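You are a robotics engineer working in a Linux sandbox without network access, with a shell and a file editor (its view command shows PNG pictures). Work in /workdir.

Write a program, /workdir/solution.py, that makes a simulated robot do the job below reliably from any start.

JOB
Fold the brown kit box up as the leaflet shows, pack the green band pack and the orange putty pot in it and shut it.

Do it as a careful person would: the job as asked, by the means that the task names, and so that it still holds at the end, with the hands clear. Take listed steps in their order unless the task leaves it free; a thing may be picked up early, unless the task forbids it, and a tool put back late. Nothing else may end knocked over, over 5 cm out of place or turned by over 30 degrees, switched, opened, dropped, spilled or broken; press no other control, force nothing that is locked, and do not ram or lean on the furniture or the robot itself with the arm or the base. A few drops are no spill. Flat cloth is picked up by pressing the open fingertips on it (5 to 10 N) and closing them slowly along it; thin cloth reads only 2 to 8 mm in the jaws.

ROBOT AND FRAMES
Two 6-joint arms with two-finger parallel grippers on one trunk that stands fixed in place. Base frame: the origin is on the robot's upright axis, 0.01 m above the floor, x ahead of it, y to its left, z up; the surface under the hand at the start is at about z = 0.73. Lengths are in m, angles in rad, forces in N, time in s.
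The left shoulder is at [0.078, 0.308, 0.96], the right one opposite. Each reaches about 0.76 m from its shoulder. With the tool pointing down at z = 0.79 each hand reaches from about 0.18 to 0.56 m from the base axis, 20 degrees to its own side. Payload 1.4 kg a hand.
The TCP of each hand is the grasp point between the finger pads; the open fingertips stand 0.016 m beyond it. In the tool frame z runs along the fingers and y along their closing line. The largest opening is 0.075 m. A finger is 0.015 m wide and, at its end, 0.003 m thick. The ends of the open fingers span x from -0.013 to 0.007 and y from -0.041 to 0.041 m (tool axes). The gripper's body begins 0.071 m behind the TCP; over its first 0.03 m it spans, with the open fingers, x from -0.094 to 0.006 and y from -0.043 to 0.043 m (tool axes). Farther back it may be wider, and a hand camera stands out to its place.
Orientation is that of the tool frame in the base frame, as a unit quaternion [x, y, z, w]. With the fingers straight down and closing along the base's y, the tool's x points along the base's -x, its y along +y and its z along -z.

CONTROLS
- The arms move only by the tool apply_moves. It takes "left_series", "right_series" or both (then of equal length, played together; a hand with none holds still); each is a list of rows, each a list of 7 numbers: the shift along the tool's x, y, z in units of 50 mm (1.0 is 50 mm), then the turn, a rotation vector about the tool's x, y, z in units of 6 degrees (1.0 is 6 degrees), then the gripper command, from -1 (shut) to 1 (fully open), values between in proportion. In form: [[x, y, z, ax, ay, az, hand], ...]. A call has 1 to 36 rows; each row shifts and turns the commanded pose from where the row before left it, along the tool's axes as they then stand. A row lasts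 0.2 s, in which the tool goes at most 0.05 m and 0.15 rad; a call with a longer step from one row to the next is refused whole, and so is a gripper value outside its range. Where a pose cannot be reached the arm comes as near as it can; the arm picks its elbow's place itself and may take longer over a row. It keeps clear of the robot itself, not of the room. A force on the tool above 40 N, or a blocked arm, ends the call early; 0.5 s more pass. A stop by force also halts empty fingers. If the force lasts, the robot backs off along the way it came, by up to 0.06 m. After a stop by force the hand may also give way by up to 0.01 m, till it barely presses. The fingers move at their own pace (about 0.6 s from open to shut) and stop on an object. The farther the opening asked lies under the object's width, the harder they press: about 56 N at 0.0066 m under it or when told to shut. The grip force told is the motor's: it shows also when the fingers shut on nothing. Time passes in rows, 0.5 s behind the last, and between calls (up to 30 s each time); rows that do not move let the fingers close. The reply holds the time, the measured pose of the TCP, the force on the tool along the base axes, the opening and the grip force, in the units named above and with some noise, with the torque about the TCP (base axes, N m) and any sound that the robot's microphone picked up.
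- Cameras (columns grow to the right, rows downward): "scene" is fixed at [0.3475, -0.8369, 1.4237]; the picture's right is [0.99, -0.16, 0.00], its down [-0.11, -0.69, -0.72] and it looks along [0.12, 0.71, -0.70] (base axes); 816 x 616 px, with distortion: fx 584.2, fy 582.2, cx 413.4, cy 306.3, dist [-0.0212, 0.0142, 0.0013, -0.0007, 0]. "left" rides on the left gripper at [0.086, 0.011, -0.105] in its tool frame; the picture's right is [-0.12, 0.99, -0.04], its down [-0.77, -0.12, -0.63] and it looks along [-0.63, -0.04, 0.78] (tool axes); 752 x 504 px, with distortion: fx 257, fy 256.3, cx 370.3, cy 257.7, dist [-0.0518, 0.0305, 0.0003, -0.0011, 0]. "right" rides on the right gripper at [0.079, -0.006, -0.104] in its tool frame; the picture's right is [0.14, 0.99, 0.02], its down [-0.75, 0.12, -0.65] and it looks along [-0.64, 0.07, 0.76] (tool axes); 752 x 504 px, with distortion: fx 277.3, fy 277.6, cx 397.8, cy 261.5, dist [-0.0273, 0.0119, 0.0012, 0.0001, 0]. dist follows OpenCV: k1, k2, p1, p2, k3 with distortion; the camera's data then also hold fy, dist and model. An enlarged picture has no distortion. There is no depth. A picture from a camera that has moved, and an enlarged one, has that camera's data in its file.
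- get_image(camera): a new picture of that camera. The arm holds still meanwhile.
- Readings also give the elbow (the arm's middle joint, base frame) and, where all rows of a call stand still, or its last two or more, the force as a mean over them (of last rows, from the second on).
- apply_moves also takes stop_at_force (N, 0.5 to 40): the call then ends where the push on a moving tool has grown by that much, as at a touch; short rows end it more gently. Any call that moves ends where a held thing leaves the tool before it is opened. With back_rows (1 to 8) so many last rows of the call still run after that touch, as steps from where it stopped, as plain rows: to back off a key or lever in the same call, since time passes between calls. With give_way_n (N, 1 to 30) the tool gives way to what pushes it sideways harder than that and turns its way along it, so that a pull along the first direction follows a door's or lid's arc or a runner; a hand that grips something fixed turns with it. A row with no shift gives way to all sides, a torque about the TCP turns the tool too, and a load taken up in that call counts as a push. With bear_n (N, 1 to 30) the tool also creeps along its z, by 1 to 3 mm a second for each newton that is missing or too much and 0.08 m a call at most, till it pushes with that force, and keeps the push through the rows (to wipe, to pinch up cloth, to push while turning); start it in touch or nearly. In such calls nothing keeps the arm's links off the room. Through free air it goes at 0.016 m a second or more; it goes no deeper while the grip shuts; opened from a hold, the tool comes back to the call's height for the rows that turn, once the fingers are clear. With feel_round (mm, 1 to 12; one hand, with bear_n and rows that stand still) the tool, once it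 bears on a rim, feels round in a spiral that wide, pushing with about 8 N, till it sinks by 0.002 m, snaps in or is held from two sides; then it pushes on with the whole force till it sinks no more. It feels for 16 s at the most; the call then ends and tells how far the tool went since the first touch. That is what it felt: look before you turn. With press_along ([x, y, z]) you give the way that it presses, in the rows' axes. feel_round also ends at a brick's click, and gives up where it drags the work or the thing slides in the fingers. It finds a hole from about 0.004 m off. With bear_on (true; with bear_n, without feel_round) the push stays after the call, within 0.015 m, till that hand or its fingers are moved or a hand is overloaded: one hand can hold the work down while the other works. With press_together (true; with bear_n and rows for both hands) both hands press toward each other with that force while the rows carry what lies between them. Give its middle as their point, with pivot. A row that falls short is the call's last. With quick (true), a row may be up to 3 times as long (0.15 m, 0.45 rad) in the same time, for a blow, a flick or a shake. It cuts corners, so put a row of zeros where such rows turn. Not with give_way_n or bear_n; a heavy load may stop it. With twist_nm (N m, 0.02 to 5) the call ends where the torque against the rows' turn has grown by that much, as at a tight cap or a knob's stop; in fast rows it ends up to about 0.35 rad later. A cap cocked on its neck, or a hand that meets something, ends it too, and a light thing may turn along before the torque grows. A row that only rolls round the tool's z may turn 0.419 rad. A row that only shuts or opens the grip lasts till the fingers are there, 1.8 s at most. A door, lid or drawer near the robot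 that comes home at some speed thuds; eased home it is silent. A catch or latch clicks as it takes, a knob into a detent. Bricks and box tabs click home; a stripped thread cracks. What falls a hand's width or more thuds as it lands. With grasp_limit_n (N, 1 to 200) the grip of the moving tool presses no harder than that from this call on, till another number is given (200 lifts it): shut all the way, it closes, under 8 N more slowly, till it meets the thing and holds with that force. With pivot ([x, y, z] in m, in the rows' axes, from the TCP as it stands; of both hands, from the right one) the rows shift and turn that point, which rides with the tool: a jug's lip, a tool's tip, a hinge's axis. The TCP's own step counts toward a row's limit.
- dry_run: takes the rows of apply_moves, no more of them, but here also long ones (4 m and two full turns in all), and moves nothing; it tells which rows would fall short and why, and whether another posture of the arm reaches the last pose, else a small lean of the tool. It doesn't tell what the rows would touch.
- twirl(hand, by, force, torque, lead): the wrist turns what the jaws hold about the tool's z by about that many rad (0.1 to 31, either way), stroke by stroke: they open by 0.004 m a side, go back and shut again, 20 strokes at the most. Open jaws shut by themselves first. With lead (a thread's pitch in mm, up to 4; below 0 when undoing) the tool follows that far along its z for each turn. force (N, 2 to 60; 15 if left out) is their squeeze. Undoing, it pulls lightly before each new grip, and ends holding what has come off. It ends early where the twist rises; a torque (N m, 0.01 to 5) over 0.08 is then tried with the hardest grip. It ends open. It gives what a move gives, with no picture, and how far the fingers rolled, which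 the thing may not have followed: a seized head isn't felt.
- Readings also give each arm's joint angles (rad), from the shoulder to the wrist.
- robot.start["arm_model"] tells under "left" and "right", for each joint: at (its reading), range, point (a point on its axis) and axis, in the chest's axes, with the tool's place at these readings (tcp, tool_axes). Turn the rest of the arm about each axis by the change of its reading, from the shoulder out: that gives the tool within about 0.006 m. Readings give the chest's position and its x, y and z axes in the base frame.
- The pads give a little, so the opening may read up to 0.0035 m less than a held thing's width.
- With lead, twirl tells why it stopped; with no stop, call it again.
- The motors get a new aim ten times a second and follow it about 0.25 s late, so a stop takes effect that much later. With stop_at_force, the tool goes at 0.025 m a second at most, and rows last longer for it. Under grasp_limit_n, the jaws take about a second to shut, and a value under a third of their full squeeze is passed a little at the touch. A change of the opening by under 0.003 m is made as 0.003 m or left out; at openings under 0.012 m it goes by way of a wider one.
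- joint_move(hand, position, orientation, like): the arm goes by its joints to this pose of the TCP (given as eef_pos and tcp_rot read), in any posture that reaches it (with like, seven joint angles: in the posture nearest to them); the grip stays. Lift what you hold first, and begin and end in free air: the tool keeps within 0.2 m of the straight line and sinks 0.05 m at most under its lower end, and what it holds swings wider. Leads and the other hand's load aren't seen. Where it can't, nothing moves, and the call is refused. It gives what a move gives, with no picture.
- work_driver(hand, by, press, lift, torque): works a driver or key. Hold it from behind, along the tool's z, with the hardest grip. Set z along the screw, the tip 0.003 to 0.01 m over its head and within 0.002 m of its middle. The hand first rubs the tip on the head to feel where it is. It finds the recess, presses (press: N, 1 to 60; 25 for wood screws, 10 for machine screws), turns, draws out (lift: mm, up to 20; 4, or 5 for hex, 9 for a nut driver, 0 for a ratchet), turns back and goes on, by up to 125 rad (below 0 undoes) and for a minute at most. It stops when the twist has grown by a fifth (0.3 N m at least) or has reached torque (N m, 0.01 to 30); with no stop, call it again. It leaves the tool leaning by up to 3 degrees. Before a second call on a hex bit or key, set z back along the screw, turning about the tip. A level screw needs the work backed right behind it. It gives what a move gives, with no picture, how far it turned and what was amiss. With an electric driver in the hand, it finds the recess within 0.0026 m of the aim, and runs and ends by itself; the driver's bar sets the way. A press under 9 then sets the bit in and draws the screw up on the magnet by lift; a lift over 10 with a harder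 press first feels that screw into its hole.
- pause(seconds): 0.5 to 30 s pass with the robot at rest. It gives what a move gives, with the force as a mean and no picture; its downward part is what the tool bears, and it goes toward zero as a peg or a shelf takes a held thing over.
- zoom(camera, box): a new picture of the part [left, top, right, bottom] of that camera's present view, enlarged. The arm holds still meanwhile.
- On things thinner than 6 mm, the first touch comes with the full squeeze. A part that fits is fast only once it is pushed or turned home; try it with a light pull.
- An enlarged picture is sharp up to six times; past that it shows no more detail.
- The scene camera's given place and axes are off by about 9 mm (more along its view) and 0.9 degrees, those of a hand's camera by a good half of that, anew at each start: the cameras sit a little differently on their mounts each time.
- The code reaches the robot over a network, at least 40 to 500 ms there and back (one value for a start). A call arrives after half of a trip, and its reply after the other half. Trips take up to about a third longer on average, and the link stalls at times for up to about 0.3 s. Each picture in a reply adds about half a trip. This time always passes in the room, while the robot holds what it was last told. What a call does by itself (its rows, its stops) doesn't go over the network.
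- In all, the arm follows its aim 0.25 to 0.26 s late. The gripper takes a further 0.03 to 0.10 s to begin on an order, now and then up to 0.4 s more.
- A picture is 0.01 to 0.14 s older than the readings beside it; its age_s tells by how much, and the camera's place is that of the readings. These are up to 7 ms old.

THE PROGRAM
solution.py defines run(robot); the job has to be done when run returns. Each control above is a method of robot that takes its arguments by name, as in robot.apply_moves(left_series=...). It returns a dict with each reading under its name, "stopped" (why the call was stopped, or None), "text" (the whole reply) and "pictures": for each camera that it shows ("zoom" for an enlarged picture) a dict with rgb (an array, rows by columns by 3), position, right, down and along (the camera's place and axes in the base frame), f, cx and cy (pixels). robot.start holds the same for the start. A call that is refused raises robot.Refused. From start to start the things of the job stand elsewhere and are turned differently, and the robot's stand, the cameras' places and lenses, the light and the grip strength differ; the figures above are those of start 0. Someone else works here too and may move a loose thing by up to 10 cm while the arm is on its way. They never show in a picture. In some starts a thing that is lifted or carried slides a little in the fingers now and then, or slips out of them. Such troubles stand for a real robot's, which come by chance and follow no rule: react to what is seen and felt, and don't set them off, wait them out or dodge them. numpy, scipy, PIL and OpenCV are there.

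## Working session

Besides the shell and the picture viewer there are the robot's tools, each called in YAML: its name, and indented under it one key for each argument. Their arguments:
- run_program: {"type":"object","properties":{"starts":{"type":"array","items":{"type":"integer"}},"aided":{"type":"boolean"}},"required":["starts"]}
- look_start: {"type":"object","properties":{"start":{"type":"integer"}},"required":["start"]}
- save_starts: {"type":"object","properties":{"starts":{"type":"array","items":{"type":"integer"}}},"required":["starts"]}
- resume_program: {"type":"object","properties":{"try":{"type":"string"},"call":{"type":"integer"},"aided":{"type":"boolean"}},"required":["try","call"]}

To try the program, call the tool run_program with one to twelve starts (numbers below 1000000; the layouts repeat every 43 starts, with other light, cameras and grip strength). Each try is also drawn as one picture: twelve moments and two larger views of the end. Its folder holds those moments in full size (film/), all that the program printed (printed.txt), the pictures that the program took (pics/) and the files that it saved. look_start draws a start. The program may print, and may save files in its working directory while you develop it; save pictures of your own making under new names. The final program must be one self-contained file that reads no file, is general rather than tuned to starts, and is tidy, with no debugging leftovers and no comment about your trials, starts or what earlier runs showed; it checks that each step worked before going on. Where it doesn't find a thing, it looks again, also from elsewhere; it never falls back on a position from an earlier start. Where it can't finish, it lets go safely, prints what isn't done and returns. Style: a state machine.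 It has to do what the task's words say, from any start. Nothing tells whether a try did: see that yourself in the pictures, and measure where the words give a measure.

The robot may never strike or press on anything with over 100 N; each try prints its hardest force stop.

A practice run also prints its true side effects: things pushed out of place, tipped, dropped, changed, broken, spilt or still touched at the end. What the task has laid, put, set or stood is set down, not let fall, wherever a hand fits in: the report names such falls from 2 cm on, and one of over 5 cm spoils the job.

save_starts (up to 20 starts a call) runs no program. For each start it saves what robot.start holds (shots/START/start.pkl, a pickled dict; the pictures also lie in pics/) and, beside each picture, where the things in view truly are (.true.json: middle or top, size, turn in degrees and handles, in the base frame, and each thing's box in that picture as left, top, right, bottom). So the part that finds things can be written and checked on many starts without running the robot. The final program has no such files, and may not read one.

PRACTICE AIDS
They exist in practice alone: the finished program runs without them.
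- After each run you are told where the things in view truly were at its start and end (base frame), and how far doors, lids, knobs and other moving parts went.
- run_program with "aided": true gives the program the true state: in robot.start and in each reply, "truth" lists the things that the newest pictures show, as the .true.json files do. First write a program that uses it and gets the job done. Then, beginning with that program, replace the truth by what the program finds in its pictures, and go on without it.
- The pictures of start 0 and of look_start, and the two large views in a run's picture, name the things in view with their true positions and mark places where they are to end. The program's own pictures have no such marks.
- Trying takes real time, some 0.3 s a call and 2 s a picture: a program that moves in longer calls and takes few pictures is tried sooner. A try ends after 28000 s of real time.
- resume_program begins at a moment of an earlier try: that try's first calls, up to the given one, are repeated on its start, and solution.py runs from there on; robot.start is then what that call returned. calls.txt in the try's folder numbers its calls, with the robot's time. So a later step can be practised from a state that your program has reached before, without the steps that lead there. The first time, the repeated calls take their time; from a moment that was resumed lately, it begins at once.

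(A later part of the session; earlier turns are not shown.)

```bash
cd /workdir && cat src/d_fit.py src/e_room.py src/f_rig.py
```

```text
# ----------------------------------------------------------------------------
# Fitting the folded box to pictures
# ----------------------------------------------------------------------------

def edge_samples():
    """Points along the panels' edges: panel, place, outward normal, and which hinge it is."""
    rows = []
    for number, (name, panel) in enumerate(PANELS.items()):
        for a, b in zip(panel.outline, np.roll(panel.outline, -1, 0)):
            count = int(np.linalg.norm(b - a) / (4 * MM))
            normal = np.cross(unit(b - a), Z)
            if count < 3 or (name != "floor" and normal @ panel.outward < -0.999):
                continue
            hinges = [i for i, child in enumerate(PANELS.values())
                      if child.parent == name and normal @ child.outward > 0.999]
            for share in (np.arange(count) + 0.5) / count:
                point = a + (b - a) * share
                if name == "inner" and normal[1] > 0.9 and 33 * MM < abs(point[0]) < 66 * MM:
                    point = point + 3 * MM * Y
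                rows.append((number, point, normal, hinges[0] if hinges else 0))
    for x in np.r_[-65:-33:2.5, 35:67:2.5]:
        rows.append((0, np.array([x, 74.3, 0]) * MM, Y, -1))
    return [np.array(column) for column in zip(*rows)]


EDGE_PANEL, EDGE_POINT, EDGE_NORMAL, EDGE_HINGE = edge_samples()


def carried_by():
    """Which hinges (columns) move which panel (rows)."""
    table = np.zeros((len(PANELS), len(HINGES)))
    for row, name in enumerate(PANELS):
        while name != "floor":
            table[row, HINGES.index(name)] = 1
            name = PANELS[name].parent
    return table


CARRIED = carried_by()


def card_depths(frames, rays, margin):
    """For each panel and ray from the camera: at which multiple of the ray it is hit, or inf."""
    depths = np.full((len(frames), len(rays)), np.inf)
    for number, (pose, panel) in enumerate(zip(frames, PANELS.values())):
        eye, local = inverse(pose)[:3, 3], rays @ pose[:3, :3]
        normals = np.cross(unit(np.roll(panel.outline, -1, 0) - panel.outline), Z)
        limits = np.r_[(normals * panel.outline).sum(1) + margin, HALF_CARD, HALF_CARD]
        normals = np.vstack([normals, Z, -Z])
        rate = local @ normals.T + 1e-12
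        reach = (limits - normals @ eye) / rate
        enter = np.where(rate < 0, reach, 0).max(1)
        hit = enter < np.where(rate > 0, reach, np.inf).min(1)
        depths[number, hit] = enter[hit]
    return depths


class Sketch:
    """The edges of the box that a view should show."""

    def __init__(self, view, box_in_camera, angles):
        self.frames = np.array([box_in_camera @ f for f in panel_frames(angles).values()])
        rot = self.frames[EDGE_PANEL, :3, :3]
        points = np.einsum("nij,nj->ni", rot, EDGE_POINT) + self.frames[EDGE_PANEL, :3, 3]
        outward, face = np.einsum("nij,nj->ni", rot, EDGE_NORMAL), rot[:, :, 2]
        along = np.cross(face, outward)
        side = unit(np.cross(along, points))
        side *= np.sign((side * outward).sum(1) + 1e-12)[:, None]
        cut, slot = EDGE_HINGE == 0, EDGE_HINGE < 0
        lift = (side * face).sum(1)
        offset = np.where(cut[:, None], face * np.sign(lift)[:, None], side) * HALF_CARD
        scale = view.focal[0] / np.maximum(points[:, 2], 0.01)
        own = np.arange(len(PANELS))[:, None]
        own = (own == EDGE_PANEL) | ((own == EDGE_HINGE) & (EDGE_HINGE > 0))
        covered = np.where(own, np.inf, card_depths(self.frames, points, MM)).min(0)
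        covered = (1 - covered) * np.linalg.norm(points, axis=1) > 3 * MM
        beyond = points + offset + side * (3 / scale + MM)[:, None]
        free = np.isinf(card_depths(self.frames, beyond, 0).min(0))
        free &= np.isinf(card_depths(self.frames, beyond + side * 3 * MM, 0).min(0))
        towards = -face * np.sign((face * points).sum(1))[:, None] * HALF_CARD
        child = self.frames[np.maximum(EDGE_HINGE, 0), :3, 2]
        corner = (face + child) / np.maximum(1 + (face * child).sum(1), 0.7)[:, None]
        inner = (face * points).sum(1) < 0
        both = inner == ((child * points).sum(1) < 0)
        crease = np.where(inner[:, None], corner, -unit(corner)) * HALF_CARD
        offset = np.where(((EDGE_HINGE > 0) & both)[:, None], crease, offset)
        offset = np.where(slot[:, None], towards, offset)
        points = points + offset
        pixels = view.pixels(points)
        tangent = view.pixels(points + along * MM) - pixels
        normal = unit(tangent[:, ::-1] * [1, -1])
        normal *= np.sign(((view.pixels(points + side * MM) - pixels) * normal).sum(1))[:, None]
        other = np.where(slot[:, None], points + outward * 2.2 * MM, points - 2 * offset)
        width = np.abs(((view.pixels(other) - pixels) * normal).sum(1))
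        bend = np.abs(np.r_[0, list(angles.values())])[np.maximum(EDGE_HINGE, 0)]
        keep = ~covered & (points[:, 2] > 0.03) & view.inside(pixels, 5)
        keep &= (np.abs(points[:, :2]).max(1) < 1.7 * points[:, 2]) & (cut | slot | (bend > 30))
        keep &= sample(view.hidden, pixels) == 0
        self.points, self.pixels, self.normal = points[keep], pixels[keep], normal[keep]
        self.panel, self.free, self.slot = EDGE_PANEL[keep], (free & ~slot)[keep], slot[keep]
        self.crease = (EDGE_HINGE > 0)[keep]
        self.width = np.where(slot | (cut & ((outward * points).sum(1) < 0)), width, 0)[keep]
        self.scale = scale[keep]
        self.weight = np.minimum(np.linalg.norm(tangent, axis=1)[keep], 1.0)


def edge_strength(view, sketch, reach):
    """How much the picture looks like each sketched edge, at steps of a pixel across it."""
    steps = np.arange(-reach, reach + 1)[None, :, None]

    def colour(shift):
        shift = np.reshape(shift, (-1, 1, 1))
        return sample(view.smooth, sketch.pixels[:, None] + sketch.normal[:, None] * (steps + shift))

    def warmth(rgb):
        return np.log(rgb[..., 0] / rgb[..., 2])

    within, beyond = colour(-3 - sketch.width), colour(3)
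    before, after = colour(-1), colour(1)
    step = warmth(within) - warmth(beyond)
    rise = (after - before)[..., 2] / beyond[..., 2]
    return np.maximum(rise, 0) * (step > 0.15) * (beyond[..., 2] > 1.1 * within[..., 2]) * sketch.free[:, None] * 3


def fit_box(belief, views, rounds=8):
    """Updates the belief from pictures; gives the share of sketched outline that was found."""
    size = len(belief.mean)
    play = np.tile([0.0004] * 3 + [0.003] * 3, len(views))
    prior = np.r_[belief.mean, np.zeros(len(play))]
    cov = np.zeros((len(prior),) * 2)
    cov[:size, :size], cov[size:, size:] = belief.cov, np.diag(play ** 2)
    scales = np.sqrt(np.diag(cov))
    stiffness = np.linalg.inv(cov / np.outer(scales, scales)) / np.outer(scales, scales)
    state = prior.copy()
    for turn in range(rounds):
        parts, shares = [], []
        for number, view in enumerate(views):
            own = size + 6 * number + np.arange(6)
            camera, camera_slopes = belief.camera(view)
            camera = camera @ twist(state[own])
            sketch = Sketch(view, inverse(camera) @ belief.box, belief.angles)
            if len(sketch.points) < 10:
                shares.append((0, 0))
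                continue
            pull = np.stack([((view.pixels(sketch.points + d * 1e-5) - sketch.pixels)
                              * sketch.normal).sum(1) * 1e5 for d in np.eye(3)], 1) @ camera[:3, :3].T
            wrench = np.c_[pull, np.cross(apply(camera, sketch.points), pull)]
            slopes = np.zeros((len(pull), len(state)))
            slopes[:, :size] = -wrench @ camera_slopes
            slopes[:, own] = -wrench @ twist_columns(camera[:3, :3], camera[:3, 3])
            slopes[:, belief.part["box"]] = wrench @ twist_columns(np.eye(3), belief.box[:3, 3])
            hinges = np.array([twist_columns(f[:3, :3], apply(f, PANELS[n].hinge))[:, 3:] @ PANELS[n].axis
                               for n, f in zip(HINGES, camera @ sketch.frames[1:])]).T
            slopes[:, belief.part["angles"]] = np.radians(wrench @ hinges) * CARRIED[sketch.panel]
            spread = np.sqrt(((slopes @ cov) * slopes).sum(1))
            spread = np.minimum(spread, 20) * 0.55 ** turn + 0.4 + 0.3 * MM * sketch.scale
            reach = int(min(2.5 * spread.max(), 50)) + 2
            strength = edge_strength(view, sketch, reach)
            steps = np.arange(-reach, reach + 1)
            liked = strength * np.exp(-0.5 * (steps / (2 * spread[:, None] + 1)) ** 2)
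            peak = (strength[:, 1:-1] >= strength[:, :-2]) & (strength[:, 1:-1] >= strength[:, 2:])
            best, rows = (liked[:, 1:-1] * peak).argmax(1) + 1, np.arange(len(pull))
            low, top, high = (strength[rows, best + k] for k in (-1, 0, 1))
            miss = steps[best] + np.clip((low - high) / np.minimum(2 * (low - 2 * top + high), -1e-6), -1, 1)
            noise = 1.0 + 0.9 * MM * sketch.scale
            trust = np.clip((top - 0.1) / 0.3, 0, 1) * sketch.weight / noise ** 2
            parts.append((slopes, miss, trust, spread))
            met = (top > 0.15) & (np.abs(miss) < 1 + MM * sketch.scale)
            shares.append(((met * sketch.weight)[sketch.free].sum(), sketch.weight[sketch.free].sum()))
            view.debug = sketch, miss, top, met
        if not parts:
            return shares
        slopes, miss, trust, spread = (np.concatenate(p) for p in zip(*parts))
        change = np.zeros(len(state))
        for slack in (3, 2, 1.4):
            weight = trust / (1 + ((miss - slopes @ change) / (slack * spread)) ** 2) ** 2
            normal = stiffness + slopes.T @ (slopes * weight[:, None])
            change = np.linalg.solve(normal, slopes.T @ (weight * miss) + stiffness @ (prior - state))
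        state = state + change
        belief.mean = state[:size].copy()
    posterior = np.linalg.inv(normal * np.outer(scales, scales)) * np.outer(scales, scales)
    belief.cov = (posterior + posterior.T)[:size, :size] / 2
    return shares


# ----------------------------------------------------------------------------
# Room to move
# ----------------------------------------------------------------------------

DIRECTIONS = np.array([heading(137.5 * i) * np.sqrt(1 - z * z) + z * Z
                       for i, z in enumerate(np.linspace(0.005, 0.995, 90))] + [X, Y, Z])
AMPLE, TIGHT, ARM_CLEARANCE = 20 * MM, -2 * MM, 15 * MM
HOPELESS = -40 * MM
FINGER_PARTS = 6


def extents(parts, directions):
    along = parts.transpose(1, 0, 2).astype(np.float32) @ directions
    return along.min(0), along.max(0)


def distances(these, those):
    """The gaps between two sets of convex pieces that are given by their extents."""
    return np.maximum(these[0][:, None] - those[1], those[0] - these[1][:, None]).max(2)


class Space:
    """What one arm has to keep clear of: the box, and convex pieces with the distances to be kept."""

    def __init__(self, hand, offsets, box, angles, pieces, touching):
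        self.hand, self.offsets, self.box, self.angles, self.touching = hand, offsets, box, angles, touching
        self.directions = np.vstack([DIRECTIONS, box[:3, :2].T]).T.astype(np.float32)
        self.pieces = extents(np.array([piece for piece, _ in pieces]), self.directions)
        self.needs = np.array([np.broadcast_to(need, 2) for _, need in pieces]).T
        self.folded = functools.lru_cache(50)(self.fold)

    def fold(self, changes):
        """The extents of all pieces with the box so folded, and the distances that each arm part keeps."""
        frames = panel_frames({**self.angles, **dict(changes)})
        slabs = np.array([apply(self.box @ frames[name], panel.slab) for name, panel in PANELS.items()])
        fingers = [-1 if name in self.touching or pose[2, 2] > 0.99 > 100 * pose[2, 3] else 5 * MM
                   for name, pose in frames.items()]
        needs = np.c_[[fingers, [4 * MM] * len(PANELS)], self.needs]
        others = len(hand_parts(0.0)) + len(LINK_PARTS) - FINGER_PARTS
        return (np.concatenate([extents(slabs, self.directions), self.pieces], 1),
                np.repeat(needs, (FINGER_PARTS, others), 0))

    def reach(self, pose):
        """The joints for a pose, and their margin to the limits, counted like a distance."""
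        joints, margin = solve_joints(self.hand, pose)
        read = joints + self.offsets
        margin = min(margin, (read - JOINT_LOW).min(), (JOINT_HIGH - read).min())
        return joints, (margin - 0.05) * 0.1

    def room(self, pose, gap, angles=()):
        """The least spare distance of the arm at this pose."""
        joints, margin = self.reach(pose)
        if margin < HOPELESS:
            return margin
        parts = arm_parts(self.hand, pose, round(gap, 3), joints)
        pieces, needs = self.folded(tuple(dict(angles).items()))
        self.last = distances(extents(parts, self.directions), pieces) - needs
        return min(margin, self.last.min(), parts[4:, :, 2].min() - self.box[2, 3] - 6 * MM)

    def sweep(self, corners):
        """The poses along straight lines in joint space."""
        for a, b in zip(corners, corners[1:]):
            count = int(np.abs((b - a) * [3, 3, 2, 1.5, 1.5, 1]).max() / 0.13) + 1
            for share in np.arange(1, count + 1) / count:
                yield forward(self.hand, a + (b - a) * share)

    def route(self, start, goal, gap):
        """Poses that lead through free air from start to goal."""
        def joints(pose):
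            return solve_joints(self.hand, pose)[0]

        ends = joints(start), joints(goal)
        ends_room = [min(self.room(pose, gap), 10 * MM) - 3 * MM for pose in (start, goal)]

        def shortfall(pose):
            return min(10 * MM, *(room + 0.1 * np.linalg.norm(pose[:3, 3] - end[:3, 3])
                                  for room, end in zip(ends_room, (start, goal)))) - self.room(pose, gap)

        def detours():
            yield []
            for height in (0.03, 0.06, 0.1, 0.15):
                over = [joints(shifted(pose, height * Z)) for pose in (start, goal)]
                yield from (over[:1], over[1:], over)
            chance = np.random.default_rng(0)
            for spread in np.linspace(0.1, 0.6, 400):
                share = chance.random()
                yield [end + (PARKED[self.hand] - end) * share * chance.random(6) + chance.normal(0, spread / 2, 6)
                       for end in ends]

        for detour in detours():
            corners = [ends[0], *detour, ends[1]]
            if all(shortfall(pose) <= 0 for pose in self.sweep(corners)):
                return list(self.sweep(corners))[:-1] + [goal]
        raise Trouble("the %s arm finds no free way" % self.hand)


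PARKED = {"left": np.array([0.7, -0.05, 0.2, 1.2, 0.0, 0.0]),
          "right": np.array([-0.7, -0.05, 0.2, 1.2, 0.0, 0.0])}


def worry(room):
    return max(AMPLE - room, 0) ** 2 / AMPLE


class Option:
    """One way to use a hand: a plan that is made from numbers between bounds, and the room that it has.

    The plan's stands are the space, pose, opening and folds at which it needs room, and any command
    that goes beyond the pose.
    """

    def __init__(self, family, shares):
        make, bounds, stands = self.family = family
        self.shares = np.clip(shares, 0, 1)
        self.plan = make(*(low + share * (high - low) for (low, high), share in zip(bounds, self.shares)))
        self.poses, rooms = [], []
        for space, pose, gap, angles, *commands in stands(self.plan):
            rooms += [space.room(pose, gap, angles)] + [space.reach(c)[1] + 4 * MM for c in commands]
            self.poses += [(p, round(gap, 3)) for p in (pose, *commands)]
            if min(rooms) < HOPELESS:
                break
        self.room = min(rooms)
        self.cost = self.plan.cost + 0.7 * worry(self.room) + 0.3 * np.mean([worry(room) for room in rooms])

    @classmethod
    def drawn(cls, family, chance):
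        return cls(family, chance.normal(0.5, 0.3, len(family[1])))

    def varied(self, chance):
        count = len(self.shares)
        change = chance.normal(0, chance.choice([0.03, 0.08, 0.25]), count) * (chance.random(count) < 0.6)
        return Option(self.family, self.shares + change)

    def extents(self):
        parts = np.concatenate([arm_parts(self.plan.hand, *pose) for pose in self.poses])
        return extents(parts, DIRECTIONS.T.astype(np.float32))


class Team:
    """An option for one hand, or one for each hand."""

    def __init__(self, options, pair_cost):
        self.options, self.pair_cost = options, pair_cost
        self.room = min(option.room for option in options)
        self.cost = sum(option.cost for option in options)
        if len(options) == 2:
            apart = distances(*(option.extents for option in options)).min() - ARM_CLEARANCE
            self.room = min(self.room, apart)
            self.cost += worry(apart) + pair_cost(*(option.plan for option in options))

    def improved(self, steps, chance):
        best = self
        for step in range(steps):
            options, index = list(best.options), -1 if step % 3 else 0
            options[index] = options[index].varied(chance)
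            if sum(option.cost for option in options) < best.cost:
                best = min(best, Team(options, self.pair_cost), key=cost_of)
        return best


def cost_of(candidate):
    return candidate.cost


def best_team(firsts, seconds=(), pair_cost=None, seed=0):
    """Searches families of options, for one hand or for two, for the most room at the least cost."""
    chance = np.random.default_rng(seed)

    def draw(families, count, kept):
        options = (sorted((Option.drawn(family, chance) for _ in range(count if family[1] else 1)), key=cost_of)
                   for family in families)
        return [option for drawn in options for option in drawn[:kept] if option.room > HOPELESS]

    teams = [[option] for option in draw(firsts, 14, 3)]
    if seconds:
        teams = [team + [option] for option in draw(seconds, 200, 25) for team in teams
                 if option.plan.hand != team[0].plan.hand]
    teams = [Team(options, pair_cost) for options in teams]
    for kept, steps in ((12, 6), (4, 18), (1, 45)):
        teams = [team.improved(steps * len(team.options), chance) for team in sorted(teams, key=cost_of)[:kept]]
    return teams[0] if teams else None


def roomiest(*search):
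    """The plans of the best team that has room."""
    for seed in range(4):
        team = best_team(*search, seed=seed)
        if team and team.room > TIGHT:
            log('roomiest', round(team.room * 1000, 1), round(team.cost * 1000), *(o.plan for o in team.options))
            return [option.plan for option in team.options]
    log('WHY', team and (round(team.room * 1000, 1), [(round(o.room * 1000), o.plan) for o in team.options]))
    raise Trouble("the hands have no room for the next step")


# ----------------------------------------------------------------------------
# Moving and looking
# ----------------------------------------------------------------------------

OPEN, SHUT = 0.075, 0.0
GUARD = 22
OTHER = {"left": "right", "right": "left"}


class Trouble(Exception):
    """A step did not work."""


class Rig:
    """Drives the robot in true base-frame poses, and keeps the belief up to date."""

    def __init__(self, robot):
        self.robot = robot
        self.reply = robot.start
        self.belief = Belief(robot.start)
        self.scene = View("scene", robot.start["pictures"]["scene"])
        self.command = {hand: self.read(hand) for hand in HANDS}
        self.opening = {hand: self.gap(hand) for hand in HANDS}
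        self.heard = ""
        self.obstacles = {}
        self.hold = None

    def call(self, control, **arguments):
        reply = getattr(self.robot, control)(**arguments)
        if "left_eef_pos" in reply:
            self.reply = reply
            self.heard += reply["text"].lower()
        return reply

    def read(self, hand):
        return frame(Rotation.from_quat(self.reply[hand + "_tcp_rot"]).as_matrix(),
                     self.reply[hand + "_eef_pos"])

    def gap(self, hand):
        return self.reply[hand + "_finger_gap"]

    def pose(self, hand):
        return self.belief.true_pose(hand, self.read(hand))

    def aim(self, hand):
        return self.belief.true_pose(hand, self.command[hand])

    def lag(self, hand):
        """How far the fingertips are from where they are told to be."""
        return apply(self.read(hand), TIP) - apply(self.command[hand], TIP)

    def rows(self, goals, step):
        """Cuts goals into rows: for each hand its read pose and opening."""
        now, rows = {hand: (self.command[hand], self.opening[hand]) for hand in goals[0]}, []
        for goal in goals:
            ends, count = dict(now), 1
            for hand, end in goal.items():
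                pose, opening = now[hand]
                if np.isscalar(end):
                    now[hand] = ends[hand] = pose, end
                    continue
                end, wanted = end if isinstance(end, tuple) else (end, opening)
                ends[hand] = within_reach(hand, self.belief.read_pose(hand, end)), wanted
                way = inverse(pose) @ ends[hand][0]
                turn = np.linalg.norm(rotvec(way[:3, :3])) / min(0.145, 12 * step)
                count = max(count, int(max(np.linalg.norm(way[:3, 3]) / step, turn,
                                           abs(wanted - opening) / step)) + 1)
            rows += [{hand: (blend(pose, ends[hand][0], share), opening + (ends[hand][1] - opening) * share)
                      for hand, (pose, opening) in now.items()} for share in np.arange(1, count + 1) / count]
            now = ends
        return rows

    def move_together(self, goals, step=0.045, **options):
        """Takes the hands through goals; each gives a hand a pose, an opening, or both."""
        rows = self.rows(goals, step)
        for first in range(0, len(rows), 36):
            series = {hand + "_series": [] for hand in goals[0]}
            for row in rows[first:first + 36]:
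                for hand, (pose, opening) in row.items():
                    way = inverse(self.command[hand]) @ pose
                    series[hand + "_series"].append([float(v) for v in (
                        *(way[:3, 3] / 0.05), *(np.degrees(rotvec(way[:3, :3])) / 6),
                        np.clip(2 * opening / OPEN - 1, -1, 1))])
                    self.command[hand], self.opening[hand] = pose, opening
            reply = self.call("apply_moves", **series, **options)
            if reply["stopped"] or "out of reach" in reply["text"]:
                self.command.update({hand: self.read(hand) for hand in goals[0]})
                raise Trouble("a move was cut short")

    def move(self, hand, path, step=0.045, **options):
        self.move_together([{hand: goal} for goal in path], step, **options)

    @property
    def table(self):
        return self.belief.box[2, 3] - HALF_CARD

    def space(self, hand, touching=(), alone=False, box=None):
        """The space for an arm: beside the other one as it stands, or alone."""
        other = OTHER[hand]
        pieces = [(block(*PLATFORM), 10 * MM), *self.obstacles.values()]
        if not alone:
            pieces += [(part, ARM_CLEARANCE) for part in arm_parts(other, self.pose(other), self.gap(other))]
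        offsets = solve_joints(hand, self.read(hand))[0] - solve_joints(hand, self.pose(hand))[0]
        return Space(hand, offsets, self.belief.box if box is None else box, self.belief.angles, pieces, touching)

    def travel(self, hand, goal, gap):
        route = self.space(hand).route(self.aim(hand), goal, gap)
        self.opening[hand] = gap
        self.move(hand, route, grasp_limit_n=200)

    def park(self, hand):
        goal = forward(hand, PARKED[hand])
        if np.abs(self.aim(hand) - goal).max() > 0.02:
            self.travel(hand, goal, self.opening[hand])

    def settle(self, hand, pose, step=0.015):
        """Goes to a pose in free air and makes up for the arm's lag; gives the amount made up."""
        self.move(hand, [pose], step, stop_at_force=GUARD)
        trim = -0.7 * np.clip(self.lag(hand), -4 * MM, 4 * MM)
        self.move(hand, [shifted(pose, trim)], step)
        return trim

    def bearing(self, hand):
        return self.reply[hand + "_ft_force"][2]

    def land(self, hand, pose):
        """Lowers the fingertips at this pose till they touch."""
        trim = self.settle(hand, shifted(pose, 6 * MM * Z)) * [1, 1, 0]
        for depth in np.arange(1, 14, 1.7) * MM:
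            self.move(hand, [shifted(pose, trim - depth * Z)], 0.004)
            if self.bearing(hand) > (6 if self.lag(hand)[2] > 3 * MM else 8):
                self.where(hand)
                return
        raise Trouble("the fingertips met nothing")

    def felt_height(self, hand, tip, height):
        """Takes in that this point of the tool touches at this height in the box's frame."""
        point = apply(self.pose(hand), tip)
        slopes = np.r_[Z, np.cross(point, Z)] @ self.belief.tool_slopes(hand, self.read(hand))
        slopes[self.belief.part["box"]] -= np.r_[Z, np.cross(point - self.belief.box[:3, 3], Z)]
        miss = height - apply(inverse(self.belief.box), point)[2] - 0.07 * MM * self.bearing(hand)
        log('felt', round(miss * 1000, 1))
        if abs(miss) > 7 * MM:
            raise Trouble("the fingertips came down on something else")
        self.belief.measure(slopes, miss, 0.4 * MM)

    def picture(self, name):
        """A hand camera's picture, or the scene camera's enlarged round the box; arms masked."""
        if name == "scene":
            frames = panel_frames(self.belief.angles)
            corners = np.vstack([apply(frames[n], panel.outline) for n, panel in PANELS.items()])
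            camera = self.belief.camera(self.scene)[0]
            pixels = self.scene.pixels(apply(inverse(camera) @ self.belief.box, corners))
            low = np.clip(pixels.min(0) - 35, 0, self.scene.size - 60)
            high = np.clip(pixels.max(0) + 35, 60, self.scene.size)
            reply = self.call("zoom", camera=name, box=[int(v) for v in (*low, *high)])
            view = View(name, reply["pictures"]["zoom"])
        else:
            view = View(name, self.call("get_image", camera=name)["pictures"][name])
        self.mask_robot(view)
        return view

    def mask_robot(self, view):
        parts = [block(*PLATFORM)]
        for hand in HANDS:
            links, own = self.belief.links(hand, self.read(hand)), hand_parts(self.gap(hand))
            parts += [apply(self.pose(hand), p) for p in (own[:-2] if hand == view.name else own)]
            parts += [apply(links[index], p) for index, p in LINK_PARTS]
        to_camera = inverse(self.belief.camera(view)[0])
        view.hide([apply(to_camera, part) for part in parts])

    def look(self, *names):
        views = [self.picture(name) for name in names]
        return fit_box(self.belief, views)
```

```bash
cd /workdir && cat src/g_strokes.py
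```

```text
# ----------------------------------------------------------------------------
# Strokes: where a hand is, in the box's frame, at each angle of the panel that it folds
# ----------------------------------------------------------------------------

PLAY = 4 * MM
FINGER = 3 * MM
AJAR = 0.04


class Hold:
    """Shut fingers that press flat card onto the table."""

    touching = ()
    height = HALF_CARD

    def __init__(self, hand, force, folds, x, y, yaw, lean_x, lean_y):
        self.folds = folds
        rot = spin((-lean_y, lean_x, 0), 1) @ attitude(yaw)
        self.hand, self.force, self.spot, self.tip = hand, force, np.array([x, y, 0]), lowest_tip(rot)
        self.local = tip_pose(self.spot + self.height * Z, rot, self.tip)
        self.cost = (lean_x ** 2 + lean_y ** 2) / 160 * MM

    def __repr__(self):
        return f"Hold {self.hand} {(self.spot[:2]*1000).round()} lean {np.degrees(-self.local[:2,2]).round()} x {self.local[:2,0]}"

    def hover(self, box):
        return shifted(box @ self.local, 0.03 * Z), SHUT

    def stands(self, box):
        yield box @ self.local, SHUT, (), pressing(self.hand, box @ self.local, -self.force * Z, self.tip)
        yield *self.hover(box), ()
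        if self.folds:
            yield box @ self.local, SHUT, self.folds
            yield *self.hover(box), self.folds


class Peer:
    """An open hand that shows its camera a target from above."""

    touching = ()

    def __init__(self, hand, target, turn, sway, height, back, lean, higher):
        way = unit((target - SHOULDER[hand]) * [1, 1, 0])
        bearing = np.degrees(np.arctan2(way[1], way[0]))
        rot = spin(way, sway) @ attitude(bearing + turn, bearing + 180, lean)
        self.hand, self.pose = hand, tip_pose(target - way * back + (height + higher) * Z, rot)
        self.cost = (abs(back) + higher) / 10 + lean * 0.1 * MM

    def __repr__(self):
        return "Peer"

    def stands(self, box):
        return [(self.pose, OPEN, ())]


class Stroke:
    """The jaws stand across the hinge of a base panel; the outer finger is the one beyond it."""

    radius = 38 * MM
    pushes = 0.0

    def __init__(self, stages, base, hand, flip, pitch, along):
        self.stages, self.base, self.hand, self.flip, self.along = stages, PANELS[base], hand, flip, along
        across = flip * self.base.outward
        self.upright = spin(self.base.outward, pitch) @ np.array([np.cross(Z, across), across, -Z]).T
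        self.cost = pitch ** 2 / 130 * MM + abs(along) * 0.03
        self.text = f"{type(self).__name__} {hand} {base} at{along*1000:.0f} f{flip:.0f} p{pitch:.0f}"

    def __repr__(self):
        return self.text + f" g{(getattr(self,'gap',0) or 0)*1000:.0f}"

    def attitude(self, lean):
        return spin(self.base.axis, lean) @ self.upright

    def outer_tip(self, gap):
        return lowest_tip(self.upright, self.flip * gap / 2)

    def inner_tip(self, gap):
        return self.outer_tip(-gap)

    def command(self, box, angle, force):
        """The pose and opening under which the working finger pushes with this force."""
        point, rot, gap, way = self.station(angle)
        pose = box @ tip_pose(point + way * [1, 1, 0] * PLAY * min(force, 1), rot, self.tip(gap))
        return pressing(self.hand, pose, box[:3, :3] @ way * force, self.tip(gap)), gap

    def clear(self, box, angle, back, up=0.0):
        """The pose and opening with the working finger drawn back from the card."""
        point, rot, gap, way = self.station(angle)
        return box @ tip_pose(point - unit(way * [1, 1, 0]) * back + up * Z, rot, self.tip(gap)), gap

    def stands(self, box):
        for angle, force in self.stages:
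            yield *self.clear(box, angle, 0), self.angles(angle), self.command(box, angle, force)[0]
        for stand in (self.hover(box, 0), self.hover(box)):
            yield *stand, self.angles(self.stages[0][0])

    def hover(self, box, up=0.035):
        return self.clear(box, self.stages[0][0], 8 * MM, up)

    def progress(self, box, pose, gap, near):
        tip, angles = apply(inverse(box) @ pose, self.tip(gap)), near + np.arange(-40, 41)
        misses = [np.linalg.norm(point + way * [1, 1, 0] * PLAY - tip)
                  for point, _, _, way in map(self.station, angles)]
        return angles[np.argmin(misses)], min(misses)


class Push(Stroke):
    """The outer finger carries the edge of the last of some hinged panels up and over."""

    def __init__(self, stages, hinges, keys, depth, hand, flip, pitch, along, gap, lean=-7):
        super().__init__(stages, hinges[-1], hand, flip, pitch, along)
        self.lean, self.gap, self.hinges, self.depth = lean, gap, hinges, depth
        self.pushes = stages[0][1]
        self.keys, self.tip = np.array(keys, float), self.outer_tip
        self.touching = (*BACK, "flap") if hinges == BACK else hinges

    def angles(self, angle):
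        return {name: np.interp(angle, self.keys.sum(1), key) for name, key in zip(self.hinges, self.keys.T)}

    def station(self, angle):
        pose, rot = panel_frame(self.hinges[-1], self.angles(angle)), self.attitude(self.lean)
        edge = apply(pose, self.base.spot(self.base.length, self.along, -HALF_CARD))
        depth = np.interp(angle, (60, 90), (min(self.depth, 14 * MM), 14 * MM))
        point = edge - depth * spin(self.base.axis, max(angle, 90 + self.lean)) @ self.base.outward
        return point, rot, self.gap, spin(self.base.axis, max(angle, 90 - angle / 3)) @ Z


class Prise(Push):
    """The outer fingertip presses against the cut edge of flat card and lifts it by friction."""

    def station(self, angle):
        return *super().station(angle)[:3], spin(self.base.axis, 90 + max(angle - 16, -angle / 4)) @ Z


class Swing(Push):
    """The back of a shut finger, sloping under the lid, swings it and the back wall up and over."""

    def __init__(self, stages, keys, depths, hand, flip, pitch, along, lean):
        super().__init__(stages, BACK, keys, depths, hand, flip, pitch, along, SHUT, lean)
        self.tip = self.back_of_tip
        self.cost += abs(along) * 0.1 + (lean + 28) ** 2 / 60 * MM
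        self.text += f" l{lean:.0f}"

    def hover(self, box, up=0.035):
        return self.clear(box, self.stages[0][0], 14 * MM + 0.4 * up, up)

    def back_of_tip(self, _):
        return self.inner_tip(2 * FINGER)

    def station(self, angle):
        edge = apply(panel_frame("lid", self.angles(angle)), self.base.spot(self.base.length, self.along, -HALF_CARD))
        depth = np.interp(angle, (self.stages[0][0], 120), self.depth)
        point = edge - depth * spin(self.base.axis, max(angle, 100 + self.lean)) @ self.base.outward
        return point, self.attitude(self.lean), SHUT, spin(self.base.axis, max(angle, 70)) @ Z


class Tuck(Stroke):
    """The straight edge of the outer finger takes an ear round; it starts low, to spare the side."""

    radius = 42 * MM

    def __init__(self, stages, ear, side_angle, hand, pitch, lean, turn):
        self.name, self.ear, self.side = ear, PANELS[ear], PANELS[ear].parent
        flip = PANELS[self.side].axis @ self.ear.outward
        super().__init__(stages, self.side, hand, flip, flip * pitch, 0.0)
        self.touching, self.tip, self.side_angle = (ear, self.side), self.outer_tip, side_angle
        self.rot = spin(self.base.axis, lean) @ spin(Z, -flip * turn) @ self.upright
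        self.cost += abs(turn) * 0.2 * MM + (lean + 9) * MM
        self.text += f" t{turn:.0f} l{lean:.0f}"

    def angles(self, angle):
        rest = self.side_angle
        return {self.side: np.interp(angle, (0, 15, 60, 100), (rest, 86, 84, rest)), self.name: angle}

    def station(self, angle):
        pose = panel_frame(self.name, self.angles(angle))
        way, outward = pose[:3, 2], pose[:3, :3] @ self.ear.outward
        height = np.interp(angle, (20, 60, 125), (20 * MM, 28 * MM, 18 * MM))
        length = (0.048 - height) / -self.rot[2, 2]
        edge = np.array([(0.007, self.flip * back * (FINGER + 0.2 * up), TIP[2] - up)
                         for up in (length, 0) for back in (0, 1)])
        edge = (edge - self.tip(0)) @ self.rot.T
        spot = apply(pose, self.ear.spot(self.radius, 0, -HALF_CARD) + 20 * MM * self.base.outward)
        point = np.linalg.solve([way, outward, Z], [way @ spot - (edge @ way).max(),
                                                    outward @ (spot - edge[0]), height])
        return point, self.rot, AJAR, way

    def hover(self, box, up=0.06):
        overhang = min(up, 0.035) / np.tan(np.radians(self.side_angle))
        return self.clear(box, self.stages[0][0], 11 * MM + overhang, up)


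class Roll(Push):
    """The inner finger takes the inner wall over and down while the outer one backs the front wall."""

    def __init__(self, stages, keys, hand, flip, pitch, along, lean):
        super().__init__(stages, FRONT, keys, None, hand, flip, pitch, along, None, lean)
        self.tip, self.touching = self.inner_tip, FRONT + FRONT_EARS

    def station(self, angle):
        pose = panel_frame("inner", self.angles(angle))
        lean = self.lean * np.interp(angle, (90, 150, 180, 235, 268), (0.5, 1, 1, 0.45, 0))
        across = spin(self.base.axis, lean) @ Y
        point = apply(pose, self.base.spot(np.interp(angle, (215, 250), (39 * MM, 30 * MM)), self.along, -HALF_CARD))
        point = point + across * np.interp(angle - lean, (150, 200), (FINGER, 0))
        wall = PANELS["front"].hinge[1] + HALF_CARD + np.interp(angle, (90, 150, 200, 250), (50 * MM, 25 * MM, 14 * MM, 3 * MM))
        way = spin(self.base.axis, np.interp(angle, (90, 130, 150, 200, 270), (90, 150, 180, 180, 240))) @ Z
        return point, self.attitude(lean), np.clip((wall - point[1]) / across[1], 13 * MM, OPEN), way


class Clasp(Stroke):
    """The jaws pinch the rolled wall together."""

    def __init__(self, hand, flip, pitch, along):
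        super().__init__((), "inner", hand, flip, pitch, along)
        self.touching, self.pitch = FRONT + FRONT_EARS, pitch

    def pose(self, box, up=0.0):
        return box @ tip_pose((self.along, 78 * MM, 32 * MM + up), self.attitude(-1))

    def stands(self, box):
        return [(self.pose(box, up), 0.02, ROLLED) for up in (0, 0.04)]


class Chock(Hold):
    """Shut fingers stand on the floor against the foot of the inner wall."""

    def __init__(self, hand, force, x, *attitude):
        super().__init__(hand, force, (), x, 0.06, *attitude)
        fingers = apply(self.local, hand_parts(SHUT)[:2])
        self.slack = 73.5 * MM - fingers[:, :4, 1].max()
        self.cost = self.cost / 3 + 3 * max(fingers[..., 1].max() - fingers[:, :4, 1].max(), 0)

    def stands(self, box):
        return [(shifted(pose, -5 * MM * box[:3, 1]), gap, ROLLED, *commands) for pose, gap, _, *commands in super().stands(box)]


class Press(Hold):
    """The flat ends of shut fingers press on the ridge of the rolled wall."""

    height = 57.5 * MM

    def __init__(self, hand, force, x, *attitude):
        super().__init__(hand, force, (), x, 0.075, *attitude)
        rot = self.local[:3, :3]
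        self.touching, self.tip, self.local = FRONT + FRONT_EARS, TIP, tip_pose(self.spot + self.height * Z, rot)
        breadth = np.abs(rot[1, :2]) @ (11 * MM, 2 * FINGER)
        self.cost = self.cost / 2 + 4 * (12 * MM - breadth) + 0.1 * max(abs(rot[1, 2]) - 0.3, 0)


class Grip(Stroke):
    """The jaws hold a wall upright by its faces."""

    def __init__(self, wall, hand, flip, pitch, along):
        super().__init__((), wall, hand, flip, pitch, along)
        self.touching = (wall,)

    def pose(self, box, out=0.0, up=0.0):
        return box @ tip_pose(self.base.spot(out, self.along, 26 * MM + up), self.upright)

    def hover(self, box, up=0.045):
        return self.pose(box, 6 * MM, up), AJAR

    def stands(self, box):
        return [(*self.hover(box, up), ()) for up in (0, 0.045)]


FRONT = ("front", "rim", "inner")
FRONT_EARS = ("near front ear", "far front ear")
ROLLED = {"front": 89, "rim": 57, "inner": 122, "near": 88, "far": 88, "near front ear": 90, "far front ear": 90}
BACK = ("back", "lid")
```

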